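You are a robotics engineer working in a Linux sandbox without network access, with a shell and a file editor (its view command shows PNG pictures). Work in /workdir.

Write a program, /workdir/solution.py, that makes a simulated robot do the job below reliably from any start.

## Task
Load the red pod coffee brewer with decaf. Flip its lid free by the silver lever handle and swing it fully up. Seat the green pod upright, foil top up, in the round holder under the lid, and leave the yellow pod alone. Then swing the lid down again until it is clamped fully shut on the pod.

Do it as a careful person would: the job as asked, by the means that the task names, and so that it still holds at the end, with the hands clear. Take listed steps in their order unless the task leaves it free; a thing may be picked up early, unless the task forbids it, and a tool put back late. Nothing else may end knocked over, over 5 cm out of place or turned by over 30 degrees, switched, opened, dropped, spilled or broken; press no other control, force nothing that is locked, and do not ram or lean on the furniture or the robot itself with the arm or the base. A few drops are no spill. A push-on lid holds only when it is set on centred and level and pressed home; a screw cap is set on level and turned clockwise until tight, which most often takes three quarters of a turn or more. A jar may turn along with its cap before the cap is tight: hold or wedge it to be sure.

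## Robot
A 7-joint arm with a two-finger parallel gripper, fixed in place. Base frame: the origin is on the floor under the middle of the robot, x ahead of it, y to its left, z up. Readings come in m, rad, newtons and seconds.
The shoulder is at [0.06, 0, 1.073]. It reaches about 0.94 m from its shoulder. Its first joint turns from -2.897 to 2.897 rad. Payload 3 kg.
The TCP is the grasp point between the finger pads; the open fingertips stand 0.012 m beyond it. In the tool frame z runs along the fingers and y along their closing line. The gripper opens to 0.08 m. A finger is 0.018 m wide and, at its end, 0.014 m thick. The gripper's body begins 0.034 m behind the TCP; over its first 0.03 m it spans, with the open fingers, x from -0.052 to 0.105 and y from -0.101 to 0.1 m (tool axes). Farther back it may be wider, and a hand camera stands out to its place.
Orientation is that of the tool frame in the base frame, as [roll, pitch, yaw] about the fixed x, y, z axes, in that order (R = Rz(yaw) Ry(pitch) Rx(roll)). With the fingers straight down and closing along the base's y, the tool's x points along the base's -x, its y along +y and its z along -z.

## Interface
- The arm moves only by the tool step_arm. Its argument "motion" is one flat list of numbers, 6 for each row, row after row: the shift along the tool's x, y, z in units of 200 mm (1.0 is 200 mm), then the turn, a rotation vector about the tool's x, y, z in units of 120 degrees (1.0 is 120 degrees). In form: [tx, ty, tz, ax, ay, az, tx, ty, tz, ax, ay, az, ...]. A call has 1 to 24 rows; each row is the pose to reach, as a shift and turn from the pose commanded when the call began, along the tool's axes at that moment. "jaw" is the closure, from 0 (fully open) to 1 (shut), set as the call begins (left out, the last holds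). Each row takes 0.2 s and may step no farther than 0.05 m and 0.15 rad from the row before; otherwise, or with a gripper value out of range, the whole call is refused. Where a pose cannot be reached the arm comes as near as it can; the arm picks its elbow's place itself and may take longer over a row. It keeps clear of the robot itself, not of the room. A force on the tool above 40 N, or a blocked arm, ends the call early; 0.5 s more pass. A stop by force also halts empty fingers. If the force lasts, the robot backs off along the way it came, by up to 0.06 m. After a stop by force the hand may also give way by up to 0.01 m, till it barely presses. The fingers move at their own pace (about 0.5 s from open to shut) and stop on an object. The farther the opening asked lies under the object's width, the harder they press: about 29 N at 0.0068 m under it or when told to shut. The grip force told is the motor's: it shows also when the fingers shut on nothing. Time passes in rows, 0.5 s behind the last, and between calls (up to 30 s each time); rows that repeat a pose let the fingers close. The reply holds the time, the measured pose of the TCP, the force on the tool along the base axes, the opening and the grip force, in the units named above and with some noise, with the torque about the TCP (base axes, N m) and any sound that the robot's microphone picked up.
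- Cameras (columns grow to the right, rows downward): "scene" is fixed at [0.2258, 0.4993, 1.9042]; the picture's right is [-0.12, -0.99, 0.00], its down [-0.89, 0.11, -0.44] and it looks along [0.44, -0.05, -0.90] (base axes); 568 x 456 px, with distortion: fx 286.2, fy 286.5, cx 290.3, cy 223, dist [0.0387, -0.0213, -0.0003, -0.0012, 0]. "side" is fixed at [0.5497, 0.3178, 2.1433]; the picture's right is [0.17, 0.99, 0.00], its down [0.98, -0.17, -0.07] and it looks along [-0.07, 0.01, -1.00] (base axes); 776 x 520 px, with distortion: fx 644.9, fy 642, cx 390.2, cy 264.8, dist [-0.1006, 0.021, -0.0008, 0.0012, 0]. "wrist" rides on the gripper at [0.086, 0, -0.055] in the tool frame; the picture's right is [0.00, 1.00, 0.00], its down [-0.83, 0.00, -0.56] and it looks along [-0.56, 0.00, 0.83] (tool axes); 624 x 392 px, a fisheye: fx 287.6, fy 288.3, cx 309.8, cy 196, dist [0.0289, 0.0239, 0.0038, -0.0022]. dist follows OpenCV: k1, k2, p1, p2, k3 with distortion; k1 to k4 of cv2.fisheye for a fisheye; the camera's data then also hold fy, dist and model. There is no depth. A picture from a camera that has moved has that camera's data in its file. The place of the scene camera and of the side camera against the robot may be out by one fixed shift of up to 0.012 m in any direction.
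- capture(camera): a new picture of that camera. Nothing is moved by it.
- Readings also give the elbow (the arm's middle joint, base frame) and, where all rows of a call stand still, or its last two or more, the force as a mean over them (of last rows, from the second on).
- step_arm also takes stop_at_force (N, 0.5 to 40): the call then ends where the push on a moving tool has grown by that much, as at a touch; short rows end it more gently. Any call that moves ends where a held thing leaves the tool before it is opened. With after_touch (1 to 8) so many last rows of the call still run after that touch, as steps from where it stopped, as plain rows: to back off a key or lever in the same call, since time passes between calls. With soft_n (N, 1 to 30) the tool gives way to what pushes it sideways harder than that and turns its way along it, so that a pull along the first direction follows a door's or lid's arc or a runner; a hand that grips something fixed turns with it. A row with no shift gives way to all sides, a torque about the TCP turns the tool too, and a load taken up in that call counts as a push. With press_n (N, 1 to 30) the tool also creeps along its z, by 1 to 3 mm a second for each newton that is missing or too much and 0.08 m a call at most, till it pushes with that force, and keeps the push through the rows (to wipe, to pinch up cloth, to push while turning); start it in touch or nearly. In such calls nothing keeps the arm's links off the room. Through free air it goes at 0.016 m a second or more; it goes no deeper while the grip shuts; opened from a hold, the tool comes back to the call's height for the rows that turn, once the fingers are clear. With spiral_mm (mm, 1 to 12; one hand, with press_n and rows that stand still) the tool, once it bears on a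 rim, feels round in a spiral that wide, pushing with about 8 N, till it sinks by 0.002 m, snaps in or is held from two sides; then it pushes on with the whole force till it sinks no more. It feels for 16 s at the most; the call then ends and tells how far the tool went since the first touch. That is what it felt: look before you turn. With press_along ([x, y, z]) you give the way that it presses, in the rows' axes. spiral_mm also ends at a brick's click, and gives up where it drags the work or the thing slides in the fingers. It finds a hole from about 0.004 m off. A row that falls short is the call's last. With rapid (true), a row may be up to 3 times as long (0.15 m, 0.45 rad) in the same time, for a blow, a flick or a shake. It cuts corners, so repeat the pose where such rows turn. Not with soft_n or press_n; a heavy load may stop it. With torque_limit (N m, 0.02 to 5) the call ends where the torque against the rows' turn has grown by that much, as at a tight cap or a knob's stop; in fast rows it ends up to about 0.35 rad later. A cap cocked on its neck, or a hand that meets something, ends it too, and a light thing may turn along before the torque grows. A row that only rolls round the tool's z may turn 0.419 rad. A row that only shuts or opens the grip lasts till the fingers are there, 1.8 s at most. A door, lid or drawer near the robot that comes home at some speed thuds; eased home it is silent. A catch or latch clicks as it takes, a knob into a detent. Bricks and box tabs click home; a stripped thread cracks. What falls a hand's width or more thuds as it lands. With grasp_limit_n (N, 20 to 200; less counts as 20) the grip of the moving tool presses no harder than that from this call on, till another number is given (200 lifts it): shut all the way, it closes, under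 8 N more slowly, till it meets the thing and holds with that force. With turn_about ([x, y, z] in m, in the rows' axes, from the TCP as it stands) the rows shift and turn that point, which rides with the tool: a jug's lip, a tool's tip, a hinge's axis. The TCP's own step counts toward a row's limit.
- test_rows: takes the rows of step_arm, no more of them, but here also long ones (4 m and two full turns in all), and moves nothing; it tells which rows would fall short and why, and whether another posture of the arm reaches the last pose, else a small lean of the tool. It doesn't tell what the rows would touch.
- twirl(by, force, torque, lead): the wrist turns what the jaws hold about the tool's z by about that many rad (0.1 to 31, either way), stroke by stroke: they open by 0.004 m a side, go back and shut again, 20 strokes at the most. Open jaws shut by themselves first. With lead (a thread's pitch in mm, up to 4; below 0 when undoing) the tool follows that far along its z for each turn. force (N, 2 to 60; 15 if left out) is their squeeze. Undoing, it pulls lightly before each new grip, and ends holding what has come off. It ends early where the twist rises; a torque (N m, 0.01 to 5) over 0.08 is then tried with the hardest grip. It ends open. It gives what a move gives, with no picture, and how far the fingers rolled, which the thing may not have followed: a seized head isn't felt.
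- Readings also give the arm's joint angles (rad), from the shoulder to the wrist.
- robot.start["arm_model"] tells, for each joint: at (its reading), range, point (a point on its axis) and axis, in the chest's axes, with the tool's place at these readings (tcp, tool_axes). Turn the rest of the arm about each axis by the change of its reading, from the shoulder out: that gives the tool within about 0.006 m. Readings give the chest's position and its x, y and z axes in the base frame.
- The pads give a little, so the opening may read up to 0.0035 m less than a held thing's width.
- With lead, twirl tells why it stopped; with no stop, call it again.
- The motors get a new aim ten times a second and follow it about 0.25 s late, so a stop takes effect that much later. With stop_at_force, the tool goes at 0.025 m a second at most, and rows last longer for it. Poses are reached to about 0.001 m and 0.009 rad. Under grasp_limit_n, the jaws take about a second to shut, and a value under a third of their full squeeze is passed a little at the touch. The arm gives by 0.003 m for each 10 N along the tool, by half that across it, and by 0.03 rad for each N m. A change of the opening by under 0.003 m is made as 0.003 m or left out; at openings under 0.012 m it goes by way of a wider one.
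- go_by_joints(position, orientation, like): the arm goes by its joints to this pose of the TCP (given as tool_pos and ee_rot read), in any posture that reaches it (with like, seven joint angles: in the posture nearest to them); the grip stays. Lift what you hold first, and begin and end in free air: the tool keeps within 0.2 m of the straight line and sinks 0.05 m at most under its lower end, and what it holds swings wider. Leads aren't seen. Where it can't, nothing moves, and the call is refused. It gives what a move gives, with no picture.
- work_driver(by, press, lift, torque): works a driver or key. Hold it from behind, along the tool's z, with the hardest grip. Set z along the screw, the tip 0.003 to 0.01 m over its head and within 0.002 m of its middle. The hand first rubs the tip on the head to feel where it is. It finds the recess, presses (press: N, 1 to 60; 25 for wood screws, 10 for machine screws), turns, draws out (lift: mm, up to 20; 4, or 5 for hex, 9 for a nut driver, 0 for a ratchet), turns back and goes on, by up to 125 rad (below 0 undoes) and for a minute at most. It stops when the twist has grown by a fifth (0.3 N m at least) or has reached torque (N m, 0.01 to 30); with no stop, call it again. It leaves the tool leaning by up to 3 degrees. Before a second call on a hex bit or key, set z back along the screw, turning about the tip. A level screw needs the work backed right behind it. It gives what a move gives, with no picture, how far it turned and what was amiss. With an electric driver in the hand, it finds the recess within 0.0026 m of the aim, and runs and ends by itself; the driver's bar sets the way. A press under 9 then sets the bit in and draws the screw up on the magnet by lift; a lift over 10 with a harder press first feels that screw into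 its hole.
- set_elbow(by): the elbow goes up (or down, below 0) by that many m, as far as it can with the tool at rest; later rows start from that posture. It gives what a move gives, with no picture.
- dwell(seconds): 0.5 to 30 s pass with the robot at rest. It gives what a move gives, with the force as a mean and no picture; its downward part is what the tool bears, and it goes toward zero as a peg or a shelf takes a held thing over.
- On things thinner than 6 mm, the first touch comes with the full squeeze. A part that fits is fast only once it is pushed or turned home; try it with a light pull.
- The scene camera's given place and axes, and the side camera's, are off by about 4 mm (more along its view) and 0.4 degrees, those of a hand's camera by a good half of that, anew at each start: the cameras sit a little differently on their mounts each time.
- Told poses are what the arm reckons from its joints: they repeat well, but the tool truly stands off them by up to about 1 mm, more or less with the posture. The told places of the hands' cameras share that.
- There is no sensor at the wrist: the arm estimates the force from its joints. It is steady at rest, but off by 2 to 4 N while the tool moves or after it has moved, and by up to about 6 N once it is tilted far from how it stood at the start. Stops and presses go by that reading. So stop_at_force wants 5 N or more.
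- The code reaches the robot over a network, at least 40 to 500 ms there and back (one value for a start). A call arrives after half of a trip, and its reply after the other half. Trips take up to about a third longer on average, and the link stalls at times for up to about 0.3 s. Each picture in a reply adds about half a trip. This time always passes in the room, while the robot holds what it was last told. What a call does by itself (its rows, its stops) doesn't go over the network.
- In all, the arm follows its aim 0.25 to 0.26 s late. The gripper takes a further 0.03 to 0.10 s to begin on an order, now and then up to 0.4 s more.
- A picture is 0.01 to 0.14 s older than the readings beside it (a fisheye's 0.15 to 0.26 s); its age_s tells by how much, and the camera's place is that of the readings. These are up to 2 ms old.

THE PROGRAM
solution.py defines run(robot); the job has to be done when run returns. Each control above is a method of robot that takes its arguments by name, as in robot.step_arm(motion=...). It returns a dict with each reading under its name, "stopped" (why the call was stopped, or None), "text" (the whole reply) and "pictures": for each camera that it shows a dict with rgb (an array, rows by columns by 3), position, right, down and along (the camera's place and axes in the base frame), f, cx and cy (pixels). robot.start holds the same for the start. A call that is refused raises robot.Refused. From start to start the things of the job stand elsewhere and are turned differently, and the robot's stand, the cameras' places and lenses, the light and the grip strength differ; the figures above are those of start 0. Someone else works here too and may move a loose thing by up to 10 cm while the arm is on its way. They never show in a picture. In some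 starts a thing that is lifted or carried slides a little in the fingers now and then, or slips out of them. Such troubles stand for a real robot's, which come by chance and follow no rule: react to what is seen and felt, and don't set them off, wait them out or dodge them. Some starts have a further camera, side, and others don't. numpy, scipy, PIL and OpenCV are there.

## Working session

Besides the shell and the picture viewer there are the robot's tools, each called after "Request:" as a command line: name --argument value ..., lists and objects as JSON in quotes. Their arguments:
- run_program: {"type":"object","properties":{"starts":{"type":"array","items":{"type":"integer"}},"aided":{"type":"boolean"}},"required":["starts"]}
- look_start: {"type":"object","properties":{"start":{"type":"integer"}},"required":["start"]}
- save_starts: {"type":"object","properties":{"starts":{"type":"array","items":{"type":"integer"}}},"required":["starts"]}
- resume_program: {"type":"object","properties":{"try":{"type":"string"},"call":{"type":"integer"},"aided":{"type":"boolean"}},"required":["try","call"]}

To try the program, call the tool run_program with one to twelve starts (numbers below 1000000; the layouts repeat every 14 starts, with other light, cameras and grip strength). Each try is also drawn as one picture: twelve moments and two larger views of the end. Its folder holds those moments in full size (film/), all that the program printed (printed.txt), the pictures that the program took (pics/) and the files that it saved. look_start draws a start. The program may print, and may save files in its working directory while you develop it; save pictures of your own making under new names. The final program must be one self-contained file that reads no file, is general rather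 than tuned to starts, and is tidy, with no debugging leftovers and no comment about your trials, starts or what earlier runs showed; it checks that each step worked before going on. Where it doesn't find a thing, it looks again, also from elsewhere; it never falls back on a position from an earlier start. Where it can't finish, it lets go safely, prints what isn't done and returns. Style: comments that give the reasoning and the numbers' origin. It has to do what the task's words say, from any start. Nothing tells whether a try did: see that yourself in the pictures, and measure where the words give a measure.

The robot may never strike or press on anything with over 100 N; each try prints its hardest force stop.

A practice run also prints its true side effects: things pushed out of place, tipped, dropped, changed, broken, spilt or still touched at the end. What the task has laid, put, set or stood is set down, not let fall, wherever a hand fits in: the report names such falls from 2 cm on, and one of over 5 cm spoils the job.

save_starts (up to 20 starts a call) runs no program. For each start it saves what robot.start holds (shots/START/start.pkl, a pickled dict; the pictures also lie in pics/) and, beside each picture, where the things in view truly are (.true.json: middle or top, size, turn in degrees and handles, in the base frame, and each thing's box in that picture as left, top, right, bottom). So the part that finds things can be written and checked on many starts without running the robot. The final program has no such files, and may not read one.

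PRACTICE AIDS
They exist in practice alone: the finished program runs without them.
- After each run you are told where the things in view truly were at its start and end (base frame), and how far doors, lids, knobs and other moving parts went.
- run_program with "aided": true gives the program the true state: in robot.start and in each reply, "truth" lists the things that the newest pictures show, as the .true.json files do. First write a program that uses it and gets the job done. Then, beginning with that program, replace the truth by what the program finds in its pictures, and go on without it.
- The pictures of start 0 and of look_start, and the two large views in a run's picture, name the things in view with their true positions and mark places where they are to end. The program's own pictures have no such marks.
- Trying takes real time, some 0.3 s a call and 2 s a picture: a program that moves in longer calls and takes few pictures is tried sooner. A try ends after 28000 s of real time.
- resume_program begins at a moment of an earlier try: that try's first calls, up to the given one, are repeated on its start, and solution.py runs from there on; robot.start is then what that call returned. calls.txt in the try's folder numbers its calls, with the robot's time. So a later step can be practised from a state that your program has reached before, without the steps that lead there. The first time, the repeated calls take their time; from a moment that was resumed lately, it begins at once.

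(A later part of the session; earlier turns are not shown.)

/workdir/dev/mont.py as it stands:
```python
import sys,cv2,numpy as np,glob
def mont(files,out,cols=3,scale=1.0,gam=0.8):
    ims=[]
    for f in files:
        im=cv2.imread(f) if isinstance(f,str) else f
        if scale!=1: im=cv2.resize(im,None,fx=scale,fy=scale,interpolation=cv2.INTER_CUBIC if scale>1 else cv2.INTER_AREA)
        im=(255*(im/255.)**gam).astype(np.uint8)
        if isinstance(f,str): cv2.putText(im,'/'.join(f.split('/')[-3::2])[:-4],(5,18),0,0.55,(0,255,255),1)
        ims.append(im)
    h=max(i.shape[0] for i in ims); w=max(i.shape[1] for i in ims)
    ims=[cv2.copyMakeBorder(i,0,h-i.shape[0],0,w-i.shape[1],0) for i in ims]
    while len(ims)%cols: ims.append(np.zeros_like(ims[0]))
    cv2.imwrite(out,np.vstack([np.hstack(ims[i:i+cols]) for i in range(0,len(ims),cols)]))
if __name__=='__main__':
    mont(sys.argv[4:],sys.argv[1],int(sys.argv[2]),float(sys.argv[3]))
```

Request:
run_program --starts '[100,101,102,103,104,105,106,107,108,109,110,111]' --aided false

```text
start 100: the program ran to its end; ended at 120 s after 55 calls; force stops 0; side effects: none; picture: runs/032_start100/film.png
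truly, at the start (base frame, m): brewer lid middle [0.275, 0.609, 1.213], turned to -0.0 degrees (shut 0.0, open 95.0); decaf pod middle [0.059, 0.567, 0.92], turned -147.0 degrees; brewer pod holder top [0.275, 0.616, 1.179], turned 0.0 degrees; back window lock middle [0.547, 0.345, 1.573], turned to 0.0 degrees (shut 0.0, open 100.0); back window middle [0.548, 0.355, 1.315], slid to 0.0 (shut 0.0, open 0.36)
truly, at the end (base frame, m): brewer lid middle [0.275, 0.609, 1.213], turned to -0.0 degrees (shut 0.0, open 95.0); decaf pod middle [0.275, 0.618, 1.201], turned -147.0 degrees; brewer pod holder top [0.275, 0.616, 1.179], turned 0.0 degrees; small cup button middle [0.245, 0.748, 1.214], slid to -0.0 (shut 0.0, open 0.004); large cup button middle [0.305, 0.748, 1.214], slid to -0.0 (shut 0.0, open 0.004); back window middle [0.548, 0.355, 1.315], slid to 0.0 (shut 0.0, open 0.36); back window lock middle [0.547, 0.345, 1.573], turned to 0.0 degrees (shut 0.0, open 100.0); pod coffee brewer middle [0.275, 0.709, 1.055], turned 0.0 degrees
truly, parts that move: brewer lid turns from 0 (shut) to 95 (open) degrees: -0 at the start, -0 to 95 on the way, -0 at the end; back window lock turns from 0 (shut) to 100 (open) degrees: 0 at the start, 0 to 0 on the way, 0 at the end; back window slides from 0 (shut) to 360 (open) mm: 0 at the start, 0 to 0 on the way, 0 at the end; small cup button slides from 0 (shut) to 4 (open) mm: -0 at the start, -0 to -0 on the way, -0 at the end; large cup button slides from 0 (shut) to 4 (open) mm: -0 at the start, -0 to -0 on the way, -0 at the end
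The lid is up, at 95.1 degrees.
The pod is seated, 1.3 mm off centre.
The lid is shut, at -0.2 degrees.
The brewer is loaded with the decaf pod and shut.

start 101: the program ran to its end; ended at 121 s after 58 calls; force stops 0; side effects: none; picture: runs/032_start101/film.png
truly, at the start (base frame, m): brewer lid middle [0.59, 0.413, 1.213], turned to -0.0 degrees (shut 0.0, open 95.0); decaf pod middle [0.332, 0.315, 0.92], turned 34.0 degrees
truly, at the end (base frame, m): brewer lid middle [0.59, 0.413, 1.213], turned to -0.0 degrees (shut 0.0, open 95.0); decaf pod middle [0.596, 0.419, 1.201], turned 73.0 degrees; small cup button middle [0.667, 0.532, 1.214], slid to -0.0 (shut 0.0, open 0.004); large cup button middle [0.709, 0.49, 1.214], slid to -0.0 (shut 0.0, open 0.004); back window middle [0.603, 0.04, 1.315], slid to 0.0 (shut 0.0, open 0.36); back window lock middle [0.596, 0.034, 1.573], turned to 0.0 degrees (shut 0.0, open 100.0); pod coffee brewer middle [0.66, 0.484, 1.055], turned -45.0 degrees
truly, parts that move: brewer lid turns from 0 (shut) to 95 (open) degrees: -0 at the start, -0 to 95 on the way, -0 at the end; back window slides from 0 (shut) to 360 (open) mm: 0 at the start, 0 to 0 on the way, 0 at the end; back window lock turns from 0 (shut) to 100 (open) degrees: 0 at the start, 0 to 0 on the way, 0 at the end; large cup button slides from 0 (shut) to 4 (open) mm: -0 at the start, -0 to -0 on the way, -0 at the end; small cup button slides from 0 (shut) to 4 (open) mm: -0 at the start, -0 to -0 on the way, -0 at the end; corner drawer slides from 0 (shut) to 368 (open) mm: 0 at the start, 0 to 0 on the way, 0 at the end
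The lid is up, at 94.4 degrees.
The pod is not as it was seen before.
The pod is seated, 0.5 mm off centre.
The lid is shut, at 0.3 degrees.
The brewer is loaded with the decaf pod and shut.

start 102: the program ran to its end; ended at 114 s after 56 calls; force stops 0; side effects: none; picture: runs/032_start102/film.png
truly, at the start (base frame, m): brewer lid middle [0.625, 0.378, 1.213], turned to -0.0 degrees (shut 0.0, open 95.0); decaf pod middle [0.348, 0.286, 0.92], turned -97.0 degrees; back window lock middle [0.631, -0.001, 1.573], turned to 0.0 degrees (shut 0.0, open 100.0); back window middle [0.638, 0.005, 1.315], slid to 0.0 (shut 0.0, open 0.36)
truly, at the end (base frame, m): brewer lid middle [0.625, 0.378, 1.213], turned to -0.0 degrees (shut 0.0, open 95.0); decaf pod middle [0.631, 0.384, 1.201], turned -157.0 degrees; back window middle [0.638, 0.005, 1.315], slid to 0.0 (shut 0.0, open 0.36); small cup button middle [0.702, 0.497, 1.214], slid to -0.0 (shut 0.0, open 0.004); large cup button middle [0.745, 0.455, 1.214], slid to -0.0 (shut 0.0, open 0.004); back window lock middle [0.631, -0.001, 1.573], turned to 0.0 degrees (shut 0.0, open 100.0); pod coffee brewer middle [0.696, 0.448, 1.055], turned -45.0 degrees
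truly, parts that move: brewer lid turns from 0 (shut) to 95 (open) degrees: -0 at the start, -0 to 95 on the way, -0 at the end; back window lock turns from 0 (shut) to 100 (open) degrees: 0 at the start, 0 to 0 on the way, 0 at the end; back window slides from 0 (shut) to 360 (open) mm: 0 at the start, 0 to 0 on the way, 0 at the end; small cup button slides from 0 (shut) to 4 (open) mm: -0 at the start, -0 to -0 on the way, -0 at the end; large cup button slides from 0 (shut) to 4 (open) mm: -0 at the start, -0 to -0 on the way, -0 at the end
The lid is up, at 94.3 degrees.
The pod is seated, 0.7 mm off centre.
The lid is shut, at 0.4 degrees.
The brewer is loaded with the decaf pod and shut.

start 103: the program ran to its end; ended at 140 s after 59 calls; force stops 0; side effects: none; picture: runs/032_start103/film.png
truly, at the start (base frame, m): brewer lid middle [0.709, -0.175, 1.213], turned to -0.0 degrees (shut 0.0, open 95.0); decaf pod middle [0.641, 0.152, 0.92], turned -45.0 degrees
truly, at the end (base frame, m): brewer lid middle [0.709, -0.175, 1.213], turned to -0.0 degrees (shut 0.0, open 95.0); decaf pod middle [0.717, -0.176, 1.201], turned -30.0 degrees; large cup button middle [0.848, -0.205, 1.214], slid to -0.0 (shut 0.0, open 0.004); small cup button middle [0.848, -0.145, 1.214], slid to -0.0 (shut 0.0, open 0.004); back window middle [0.455, -0.448, 1.315], slid to 0.0 (shut 0.0, open 0.36); back window lock middle [0.445, -0.447, 1.573], turned to 0.0 degrees (shut 0.0, open 100.0); pod coffee brewer middle [0.809, -0.175, 1.055], turned -90.0 degrees
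truly, parts that move: brewer lid turns from 0 (shut) to 95 (open) degrees: -0 at the start, -0 to 95 on the way, -0 at the end; back window slides from 0 (shut) to 360 (open) mm: 0 at the start, 0 to 0 on the way, 0 at the end; back window lock turns from 0 (shut) to 100 (open) degrees: 0 at the start, 0 to 0 on the way, 0 at the end; small cup button slides from 0 (shut) to 4 (open) mm: -0 at the start, -0 to -0 on the way, -0 at the end; large cup button slides from 0 (shut) to 4 (open) mm: -0 at the start, -0 to -0 on the way, -0 at the end; corner drawer slides from 0 (shut) to 368 (open) mm: 0 at the start, 0 to 0 on the way, 0 at the end
The lid is up, at 95.3 degrees.
The pod is seated, 0.4 mm off centre.
The lid is shut, at -0.1 degrees.
The brewer is loaded with the decaf pod and shut.

start 104: the program ran to its end; ended at 130 s after 55 calls; force stops 0; side effects: none; picture: runs/032_start104/film.png
truly, at the start (base frame, m): brewer lid middle [0.625, 0.378, 1.213], turned to -0.0 degrees (shut 0.0, open 95.0); decaf pod middle [0.439, 0.476, 0.92], turned 115.0 degrees; brewer pod holder top [0.63, 0.383, 1.179], turned -45.0 degrees; back window lock middle [0.631, -0.001, 1.573], turned to 0.0 degrees (shut 0.0, open 100.0); back window middle [0.638, 0.005, 1.315], slid to 0.0 (shut 0.0, open 0.36)
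truly, at the end (base frame, m): brewer lid middle [0.625, 0.378, 1.213], turned to -0.0 degrees (shut 0.0, open 95.0); decaf pod middle [0.631, 0.382, 1.201], turned 126.0 degrees; brewer pod holder top [0.63, 0.383, 1.179], turned -45.0 degrees; back window middle [0.638, 0.005, 1.315], slid to 0.0 (shut 0.0, open 0.36); small cup button middle [0.702, 0.497, 1.214], slid to -0.0 (shut 0.0, open 0.004); large cup button middle [0.745, 0.455, 1.214], slid to -0.0 (shut 0.0, open 0.004); back window lock middle [0.631, -0.001, 1.573], turned to 0.0 degrees (shut 0.0, open 100.0); pod coffee brewer middle [0.696, 0.448, 1.055], turned -45.0 degrees
truly, parts that move: brewer lid turns from 0 (shut) to 95 (open) degrees: -0 at the start, -0 to 95 on the way, -0 at the end; back window lock turns from 0 (shut) to 100 (open) degrees: 0 at the start, 0 to 0 on the way, 0 at the end; back window slides from 0 (shut) to 360 (open) mm: 0 at the start, 0 to 0 on the way, 0 at the end; small cup button slides from 0 (shut) to 4 (open) mm: -0 at the start, -0 to -0 on the way, -0 at the end; large cup button slides from 0 (shut) to 4 (open) mm: -0 at the start, -0 to -0 on the way, -0 at the end
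The lid is up, at 94.1 degrees.
The pod has slid by 4 mm in the fingers.
The pod is seated, 1.0 mm off centre.
The lid is shut, at 0.0 degrees.
The brewer is loaded with the decaf pod and shut.

start 105: the program ran to its end; ended at 123 s after 58 calls; force stops 0; side effects: none; picture: runs/032_start105/film.png
truly, at the start (base frame, m): brewer lid middle [0.696, 0.166, 1.213], turned to -0.0 degrees (shut 0.0, open 95.0); decaf pod middle [0.462, 0.127, 0.92], turned 136.0 degrees
truly, at the end (base frame, m): brewer lid middle [0.696, 0.166, 1.213], turned to -0.0 degrees (shut 0.0, open 95.0); decaf pod middle [0.702, 0.17, 1.201], turned 134.0 degrees; large cup button middle [0.815, 0.243, 1.214], slid to -0.0 (shut 0.0, open 0.004); small cup button middle [0.773, 0.285, 1.214], slid to -0.0 (shut 0.0, open 0.004); back window middle [0.709, -0.207, 1.315], slid to 0.0 (shut 0.0, open 0.36); back window lock middle [0.702, -0.213, 1.573], turned to 0.0 degrees (shut 0.0, open 100.0); pod coffee brewer middle [0.766, 0.236, 1.055], turned -45.0 degrees
truly, parts that move: brewer lid turns from 0 (shut) to 95 (open) degrees: -0 at the start, -0 to 95 on the way, -0 at the end; small cup button slides from 0 (shut) to 4 (open) mm: -0 at the start, -0 to -0 on the way, -0 at the end; back window slides from 0 (shut) to 360 (open) mm: 0 at the start, 0 to 0 on the way, 0 at the end; large cup button slides from 0 (shut) to 4 (open) mm: -0 at the start, -0 to -0 on the way, -0 at the end; back window lock turns from 0 (shut) to 100 (open) degrees: 0 at the start, 0 to 0 on the way, 0 at the end; corner drawer slides from 0 (shut) to 368 (open) mm: 0 at the start, 0 to 0 on the way, 0 at the end
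The lid is up, at 94.4 degrees.
The pod is not as it was seen before.
The pod is seated, 1.0 mm off centre.
The lid is shut, at -0.0 degrees.
The brewer is loaded with the decaf pod and shut.

start 106: the program ran to its end; ended at 122 s after 56 calls; force stops 0; side effects: none; picture: runs/032_start106/film.png
truly, at the start (base frame, m): brewer lid middle [0.59, 0.413, 1.213], turned to -0.0 degrees (shut 0.0, open 95.0); decaf pod middle [0.305, 0.436, 0.92], turned 4.0 degrees; brewer pod holder top [0.595, 0.418, 1.179], turned -45.0 degrees; back window lock middle [0.596, 0.034, 1.573], turned to 0.0 degrees (shut 0.0, open 100.0); back window middle [0.603, 0.04, 1.315], slid to 0.0 (shut 0.0, open 0.36)
truly, at the end (base frame, m): brewer lid middle [0.59, 0.413, 1.213], turned to -0.0 degrees (shut 0.0, open 95.0); decaf pod middle [0.596, 0.419, 1.201], turned -71.0 degrees; brewer pod holder top [0.595, 0.418, 1.179], turned -45.0 degrees; large cup button middle [0.709, 0.49, 1.214], slid to -0.0 (shut 0.0, open 0.004); small cup button middle [0.667, 0.533, 1.214], slid to -0.0 (shut 0.0, open 0.004); back window middle [0.603, 0.04, 1.315], slid to 0.0 (shut 0.0, open 0.36); back window lock middle [0.596, 0.034, 1.573], turned to 0.0 degrees (shut 0.0, open 100.0); pod coffee brewer middle [0.66, 0.484, 1.055], turned -45.0 degrees
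truly, parts that move: brewer lid turns from 0 (shut) to 95 (open) degrees: -0 at the start, -0 to 95 on the way, -0 at the end; back window lock turns from 0 (shut) to 100 (open) degrees: 0 at the start, 0 to 0 on the way, 0 at the end; back window slides from 0 (shut) to 360 (open) mm: 0 at the start, 0 to 0 on the way, 0 at the end; small cup button slides from 0 (shut) to 4 (open) mm: -0 at the start, -0 to -0 on the way, -0 at the end; large cup button slides from 0 (shut) to 4 (open) mm: -0 at the start, -0 to -0 on the way, -0 at the end
The lid is up, at 94.9 degrees.
The pod has slid by 10 mm in the fingers.
The pod is seated, 0.3 mm off centre.
The lid is shut, at 0.0 degrees.
The brewer is loaded with the decaf pod and shut.

start 107: the program ran to its end; ended at 145 s after 61 calls; force stops 0; side effects: none; picture: runs/032_start107/film.png
truly, at the start (base frame, m): brewer lid middle [0.59, 0.343, 1.213], turned to -0.0 degrees (shut 0.0, open 95.0); decaf pod middle [0.426, 0.344, 0.92], turned 21.0 degrees; back window lock middle [0.596, -0.036, 1.573], turned to 0.0 degrees (shut 0.0, open 100.0); back window middle [0.603, -0.03, 1.315], slid to 0.0 (shut 0.0, open 0.36)
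truly, at the end (base frame, m): brewer lid middle [0.59, 0.343, 1.213], turned to -0.0 degrees (shut 0.0, open 95.0); decaf pod middle [0.596, 0.349, 1.201], turned -31.0 degrees; large cup button middle [0.709, 0.419, 1.214], slid to -0.0 (shut 0.0, open 0.004); small cup button middle [0.667, 0.462, 1.214], slid to -0.0 (shut 0.0, open 0.004); back window middle [0.603, -0.03, 1.315], slid to 0.0 (shut 0.0, open 0.36); back window lock middle [0.596, -0.036, 1.573], turned to 0.0 degrees (shut 0.0, open 100.0); pod coffee brewer middle [0.66, 0.413, 1.055], turned -45.0 degrees
truly, parts that move: brewer lid turns from 0 (shut) to 95 (open) degrees: -0 at the start, -0 to 95 on the way, -0 at the end; back window lock turns from 0 (shut) to 100 (open) degrees: 0 at the start, 0 to 0 on the way, 0 at the end; back window slides from 0 (shut) to 360 (open) mm: 0 at the start, 0 to 0 on the way, 0 at the end; small cup button slides from 0 (shut) to 4 (open) mm: -0 at the start, -0 to -0 on the way, -0 at the end; large cup button slides from 0 (shut) to 4 (open) mm: -0 at the start, -0 to -0 on the way, -0 at the end
The lid is up, at 94.3 degrees.
The pod is not as it was seen before.
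The pod is seated, 0.4 mm off centre.
The lid is shut, at -0.2 degrees.
The brewer is loaded with the decaf pod and shut.

start 108: the program ran to its end; ended at 125 s after 58 calls; force stops 0; side effects: none; picture: runs/032_start108/film.png
truly, at the start (base frame, m): brewer lid middle [0.625, 0.307, 1.213], turned to -0.0 degrees (shut 0.0, open 95.0); decaf pod middle [0.29, 0.281, 0.92], turned 134.0 degrees; back window lock middle [0.631, -0.072, 1.573], turned to 0.0 degrees (shut 0.0, open 100.0); back window middle [0.638, -0.066, 1.315], slid to 0.0 (shut 0.0, open 0.36)
truly, at the end (base frame, m): brewer lid middle [0.625, 0.307, 1.213], turned to -0.0 degrees (shut 0.0, open 95.0); decaf pod middle [0.631, 0.313, 1.201], turned 37.0 degrees; large cup button middle [0.745, 0.384, 1.214], slid to -0.0 (shut 0.0, open 0.004); small cup button middle [0.702, 0.426, 1.214], slid to -0.0 (shut 0.0, open 0.004); back window middle [0.638, -0.066, 1.315], slid to 0.0 (shut 0.0, open 0.36); back window lock middle [0.631, -0.072, 1.573], turned to 0.0 degrees (shut 0.0, open 100.0); pod coffee brewer middle [0.696, 0.377, 1.055], turned -45.0 degrees
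truly, parts that move: brewer lid turns from 0 (shut) to 95 (open) degrees: -0 at the start, -0 to 95 on the way, -0 at the end; back window lock turns from 0 (shut) to 100 (open) degrees: 0 at the start, 0 to 0 on the way, 0 at the end; back window slides from 0 (shut) to 360 (open) mm: 0 at the start, 0 to 0 on the way, 0 at the end; small cup button slides from 0 (shut) to 4 (open) mm: -0 at the start, -0 to -0 on the way, -0 at the end; large cup button slides from 0 (shut) to 4 (open) mm: -0 at the start, -0 to -0 on the way, -0 at the end; corner drawer slides from 0 (shut) to 368 (open) mm: 0 at the start, 0 to 0 on the way, 0 at the end
The lid is up, at 95.2 degrees.
The pod is seated, 0.3 mm off centre.
The lid is shut, at 0.2 degrees.
The brewer is loaded with the decaf pod and shut.

start 109: the program ran to its end; ended at 118 s after 55 calls; force stops 0; side effects: none; picture: runs/032_start109/film.png
truly, at the start (base frame, m): brewer lid middle [0.661, 0.413, 1.213], turned to -0.0 degrees (shut 0.0, open 95.0); decaf pod middle [0.434, 0.472, 0.92], turned -83.0 degrees; back window lock middle [0.666, 0.034, 1.573], turned to 0.0 degrees (shut 0.0, open 100.0); back window middle [0.674, 0.04, 1.315], slid to 0.0 (shut 0.0, open 0.36)
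truly, at the end (base frame, m): brewer lid middle [0.661, 0.413, 1.213], turned to -0.0 degrees (shut 0.0, open 95.0); decaf pod middle [0.665, 0.417, 1.201], turned -84.0 degrees; back window middle [0.674, 0.04, 1.315], slid to 0.0 (shut 0.0, open 0.36); back window lock middle [0.666, 0.034, 1.573], turned to 0.0 degrees (shut 0.0, open 100.0); large cup button middle [0.78, 0.49, 1.214], slid to -0.0 (shut 0.0, open 0.004); small cup button middle [0.737, 0.533, 1.214], slid to -0.0 (shut 0.0, open 0.004); pod coffee brewer middle [0.731, 0.484, 1.055], turned -45.0 degrees
truly, parts that move: brewer lid turns from 0 (shut) to 95 (open) degrees: -0 at the start, -0 to 95 on the way, -0 at the end; back window lock turns from 0 (shut) to 100 (open) degrees: 0 at the start, 0 to 0 on the way, 0 at the end; back window slides from 0 (shut) to 360 (open) mm: 0 at the start, 0 to 0 on the way, 0 at the end; small cup button slides from 0 (shut) to 4 (open) mm: -0 at the start, -0 to -0 on the way, -0 at the end; large cup button slides from 0 (shut) to 4 (open) mm: -0 at the start, -0 to -0 on the way, -0 at the end
The lid is up, at 92.9 degrees.
The pod is seated, 0.6 mm off centre.
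The lid is shut, at -0.4 degrees.
The brewer is loaded with the decaf pod and shut.

start 110: the program ran to its end; ended at 122 s after 55 calls; force stops 0; side effects: none; picture: runs/032_start110/film.png
truly, at the start (base frame, m): brewer lid middle [0.625, 0.378, 1.213], turned to -0.0 degrees (shut 0.0, open 95.0); decaf pod middle [0.419, 0.421, 0.92], turned -42.0 degrees
truly, at the end (base frame, m): brewer lid middle [0.625, 0.378, 1.213], turned to -0.0 degrees (shut 0.0, open 95.0); decaf pod middle [0.631, 0.384, 1.201], turned -42.0 degrees; back window middle [0.638, 0.005, 1.315], slid to 0.0 (shut 0.0, open 0.36); large cup button middle [0.745, 0.455, 1.214], slid to -0.0 (shut 0.0, open 0.004); small cup button middle [0.702, 0.497, 1.214], slid to -0.0 (shut 0.0, open 0.004); back window lock middle [0.631, -0.001, 1.573], turned to 0.0 degrees (shut 0.0, open 100.0); pod coffee brewer middle [0.696, 0.448, 1.055], turned -45.0 degrees
truly, parts that move: brewer lid turns from 0 (shut) to 95 (open) degrees: -0 at the start, -0 to 95 on the way, -0 at the end; back window slides from 0 (shut) to 360 (open) mm: 0 at the start, 0 to 0 on the way, 0 at the end; back window lock turns from 0 (shut) to 100 (open) degrees: 0 at the start, 0 to 0 on the way, 0 at the end; small cup button slides from 0 (shut) to 4 (open) mm: -0 at the start, -0 to -0 on the way, -0 at the end; large cup button slides from 0 (shut) to 4 (open) mm: -0 at the start, -0 to -0 on the way, -0 at the end
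The lid is up, at 95.3 degrees.
The pod is seated, 0.6 mm off centre.
The lid is shut, at 0.4 degrees.
The brewer is loaded with the decaf pod and shut.

start 111: the program ran to its end; ended at 133 s after 55 calls; force stops 0; side effects: none; picture: runs/032_start111/film.png
truly, at the start (base frame, m): brewer lid middle [0.225, 0.659, 1.213], turned to -0.0 degrees (shut 0.0, open 95.0); decaf pod middle [0.055, 0.437, 0.92], turned 166.0 degrees; brewer pod holder top [0.225, 0.666, 1.179], turned 0.0 degrees; back window middle [0.498, 0.405, 1.315], slid to 0.0 (shut 0.0, open 0.36)
truly, at the end (base frame, m): brewer lid middle [0.225, 0.659, 1.213], turned to -0.0 degrees (shut 0.0, open 95.0); decaf pod middle [0.226, 0.667, 1.201], turned 152.0 degrees; brewer pod holder top [0.225, 0.666, 1.179], turned 0.0 degrees; back window middle [0.498, 0.405, 1.315], slid to 0.0 (shut 0.0, open 0.36); large cup button middle [0.255, 0.798, 1.214], slid to -0.0 (shut 0.0, open 0.004); small cup button middle [0.195, 0.798, 1.214], slid to -0.0 (shut 0.0, open 0.004); pod coffee brewer middle [0.225, 0.759, 1.055], turned 0.0 degrees
truly, parts that move: brewer lid turns from 0 (shut) to 95 (open) degrees: -0 at the start, -0 to 95 on the way, -0 at the end; back window slides from 0 (shut) to 360 (open) mm: 0 at the start, 0 to 0 on the way, 0 at the end; small cup button slides from 0 (shut) to 4 (open) mm: -0 at the start, -0 to -0 on the way, -0 at the end; large cup button slides from 0 (shut) to 4 (open) mm: -0 at the start, -0 to -0 on the way, -0 at the end
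The lid is up, at 94.4 degrees.
The pod is seated, 0.8 mm off centre.
The lid is shut, at 0.2 degrees.
The brewer is loaded with the decaf pod and shut.
```

View /workdir/runs/032_start106/film.png

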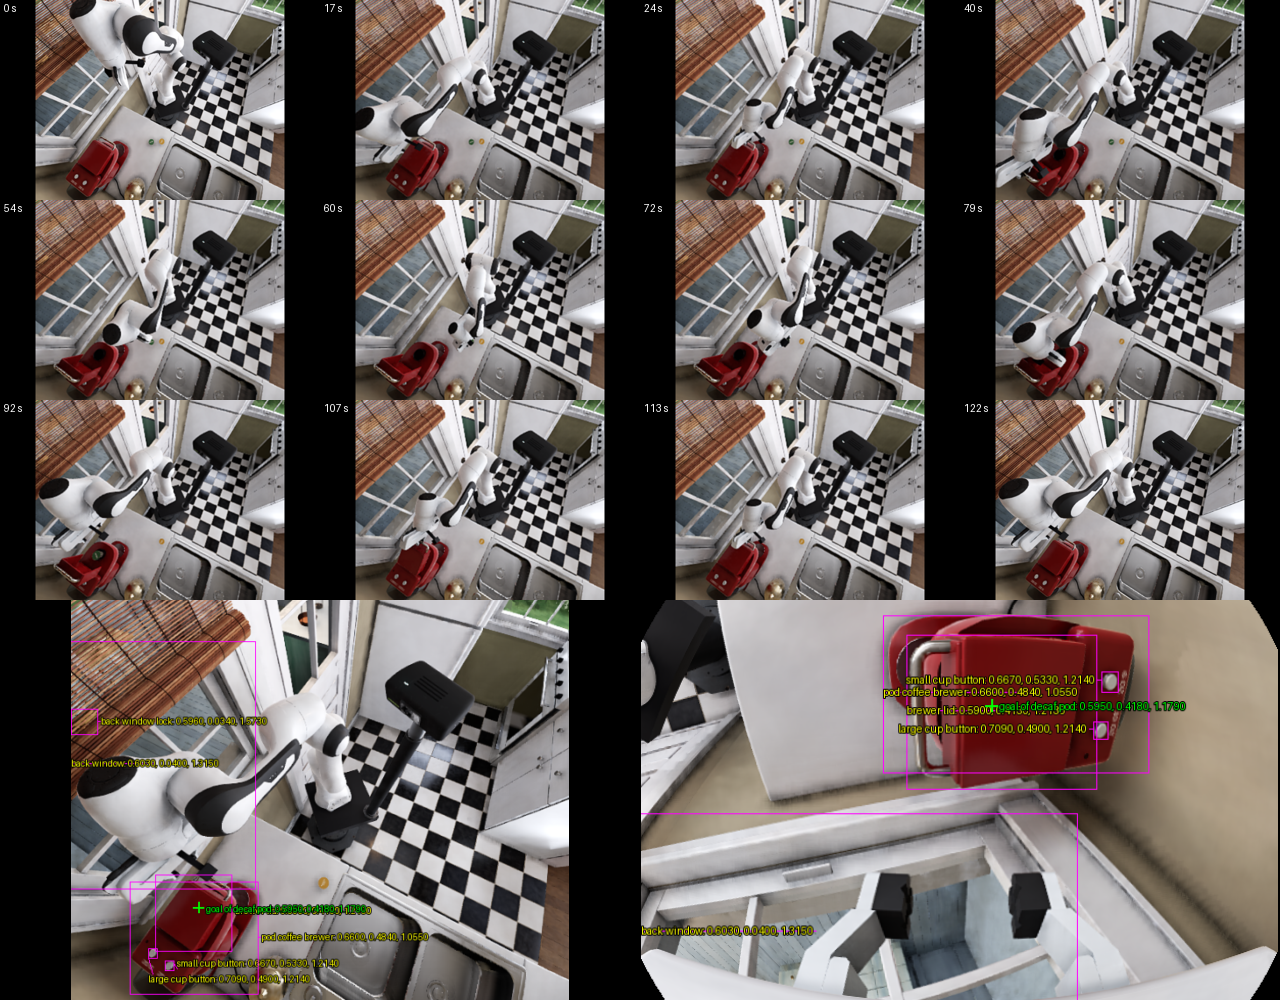

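```bash
cd /workdir; ls runs/032_start106/pics/*wrist.png | tr '\n' ' '; F=$(ls runs/032_start106/pics/*wrist.png | tail -4 | head -2); G=$(ls runs/032_start104/pics/*wrist.png | tail -4 | head -2); python dev/mont.py dev/o.png 2 0.9 $F $G
```

```text
runs/032_start106/pics/000_wrist.png runs/032_start106/pics/003_wrist.png runs/032_start106/pics/006_wrist.png runs/032_start106/pics/008_wrist.png runs/032_start106/pics/011_wrist.png runs/032_start106/pics/013_wrist.png runs/032_start106/pics/028_wrist.png runs/032_start106/pics/030_wrist.png runs/032_start106/pics/033_wrist.png runs/032_start106/pics/036_wrist.png runs/032_start106/pics/048_wrist.png runs/032_start106/pics/055_wrist.png runs/032_start106/pics/058_wrist.png runs/032_start106/pics/073_wrist.png 
```

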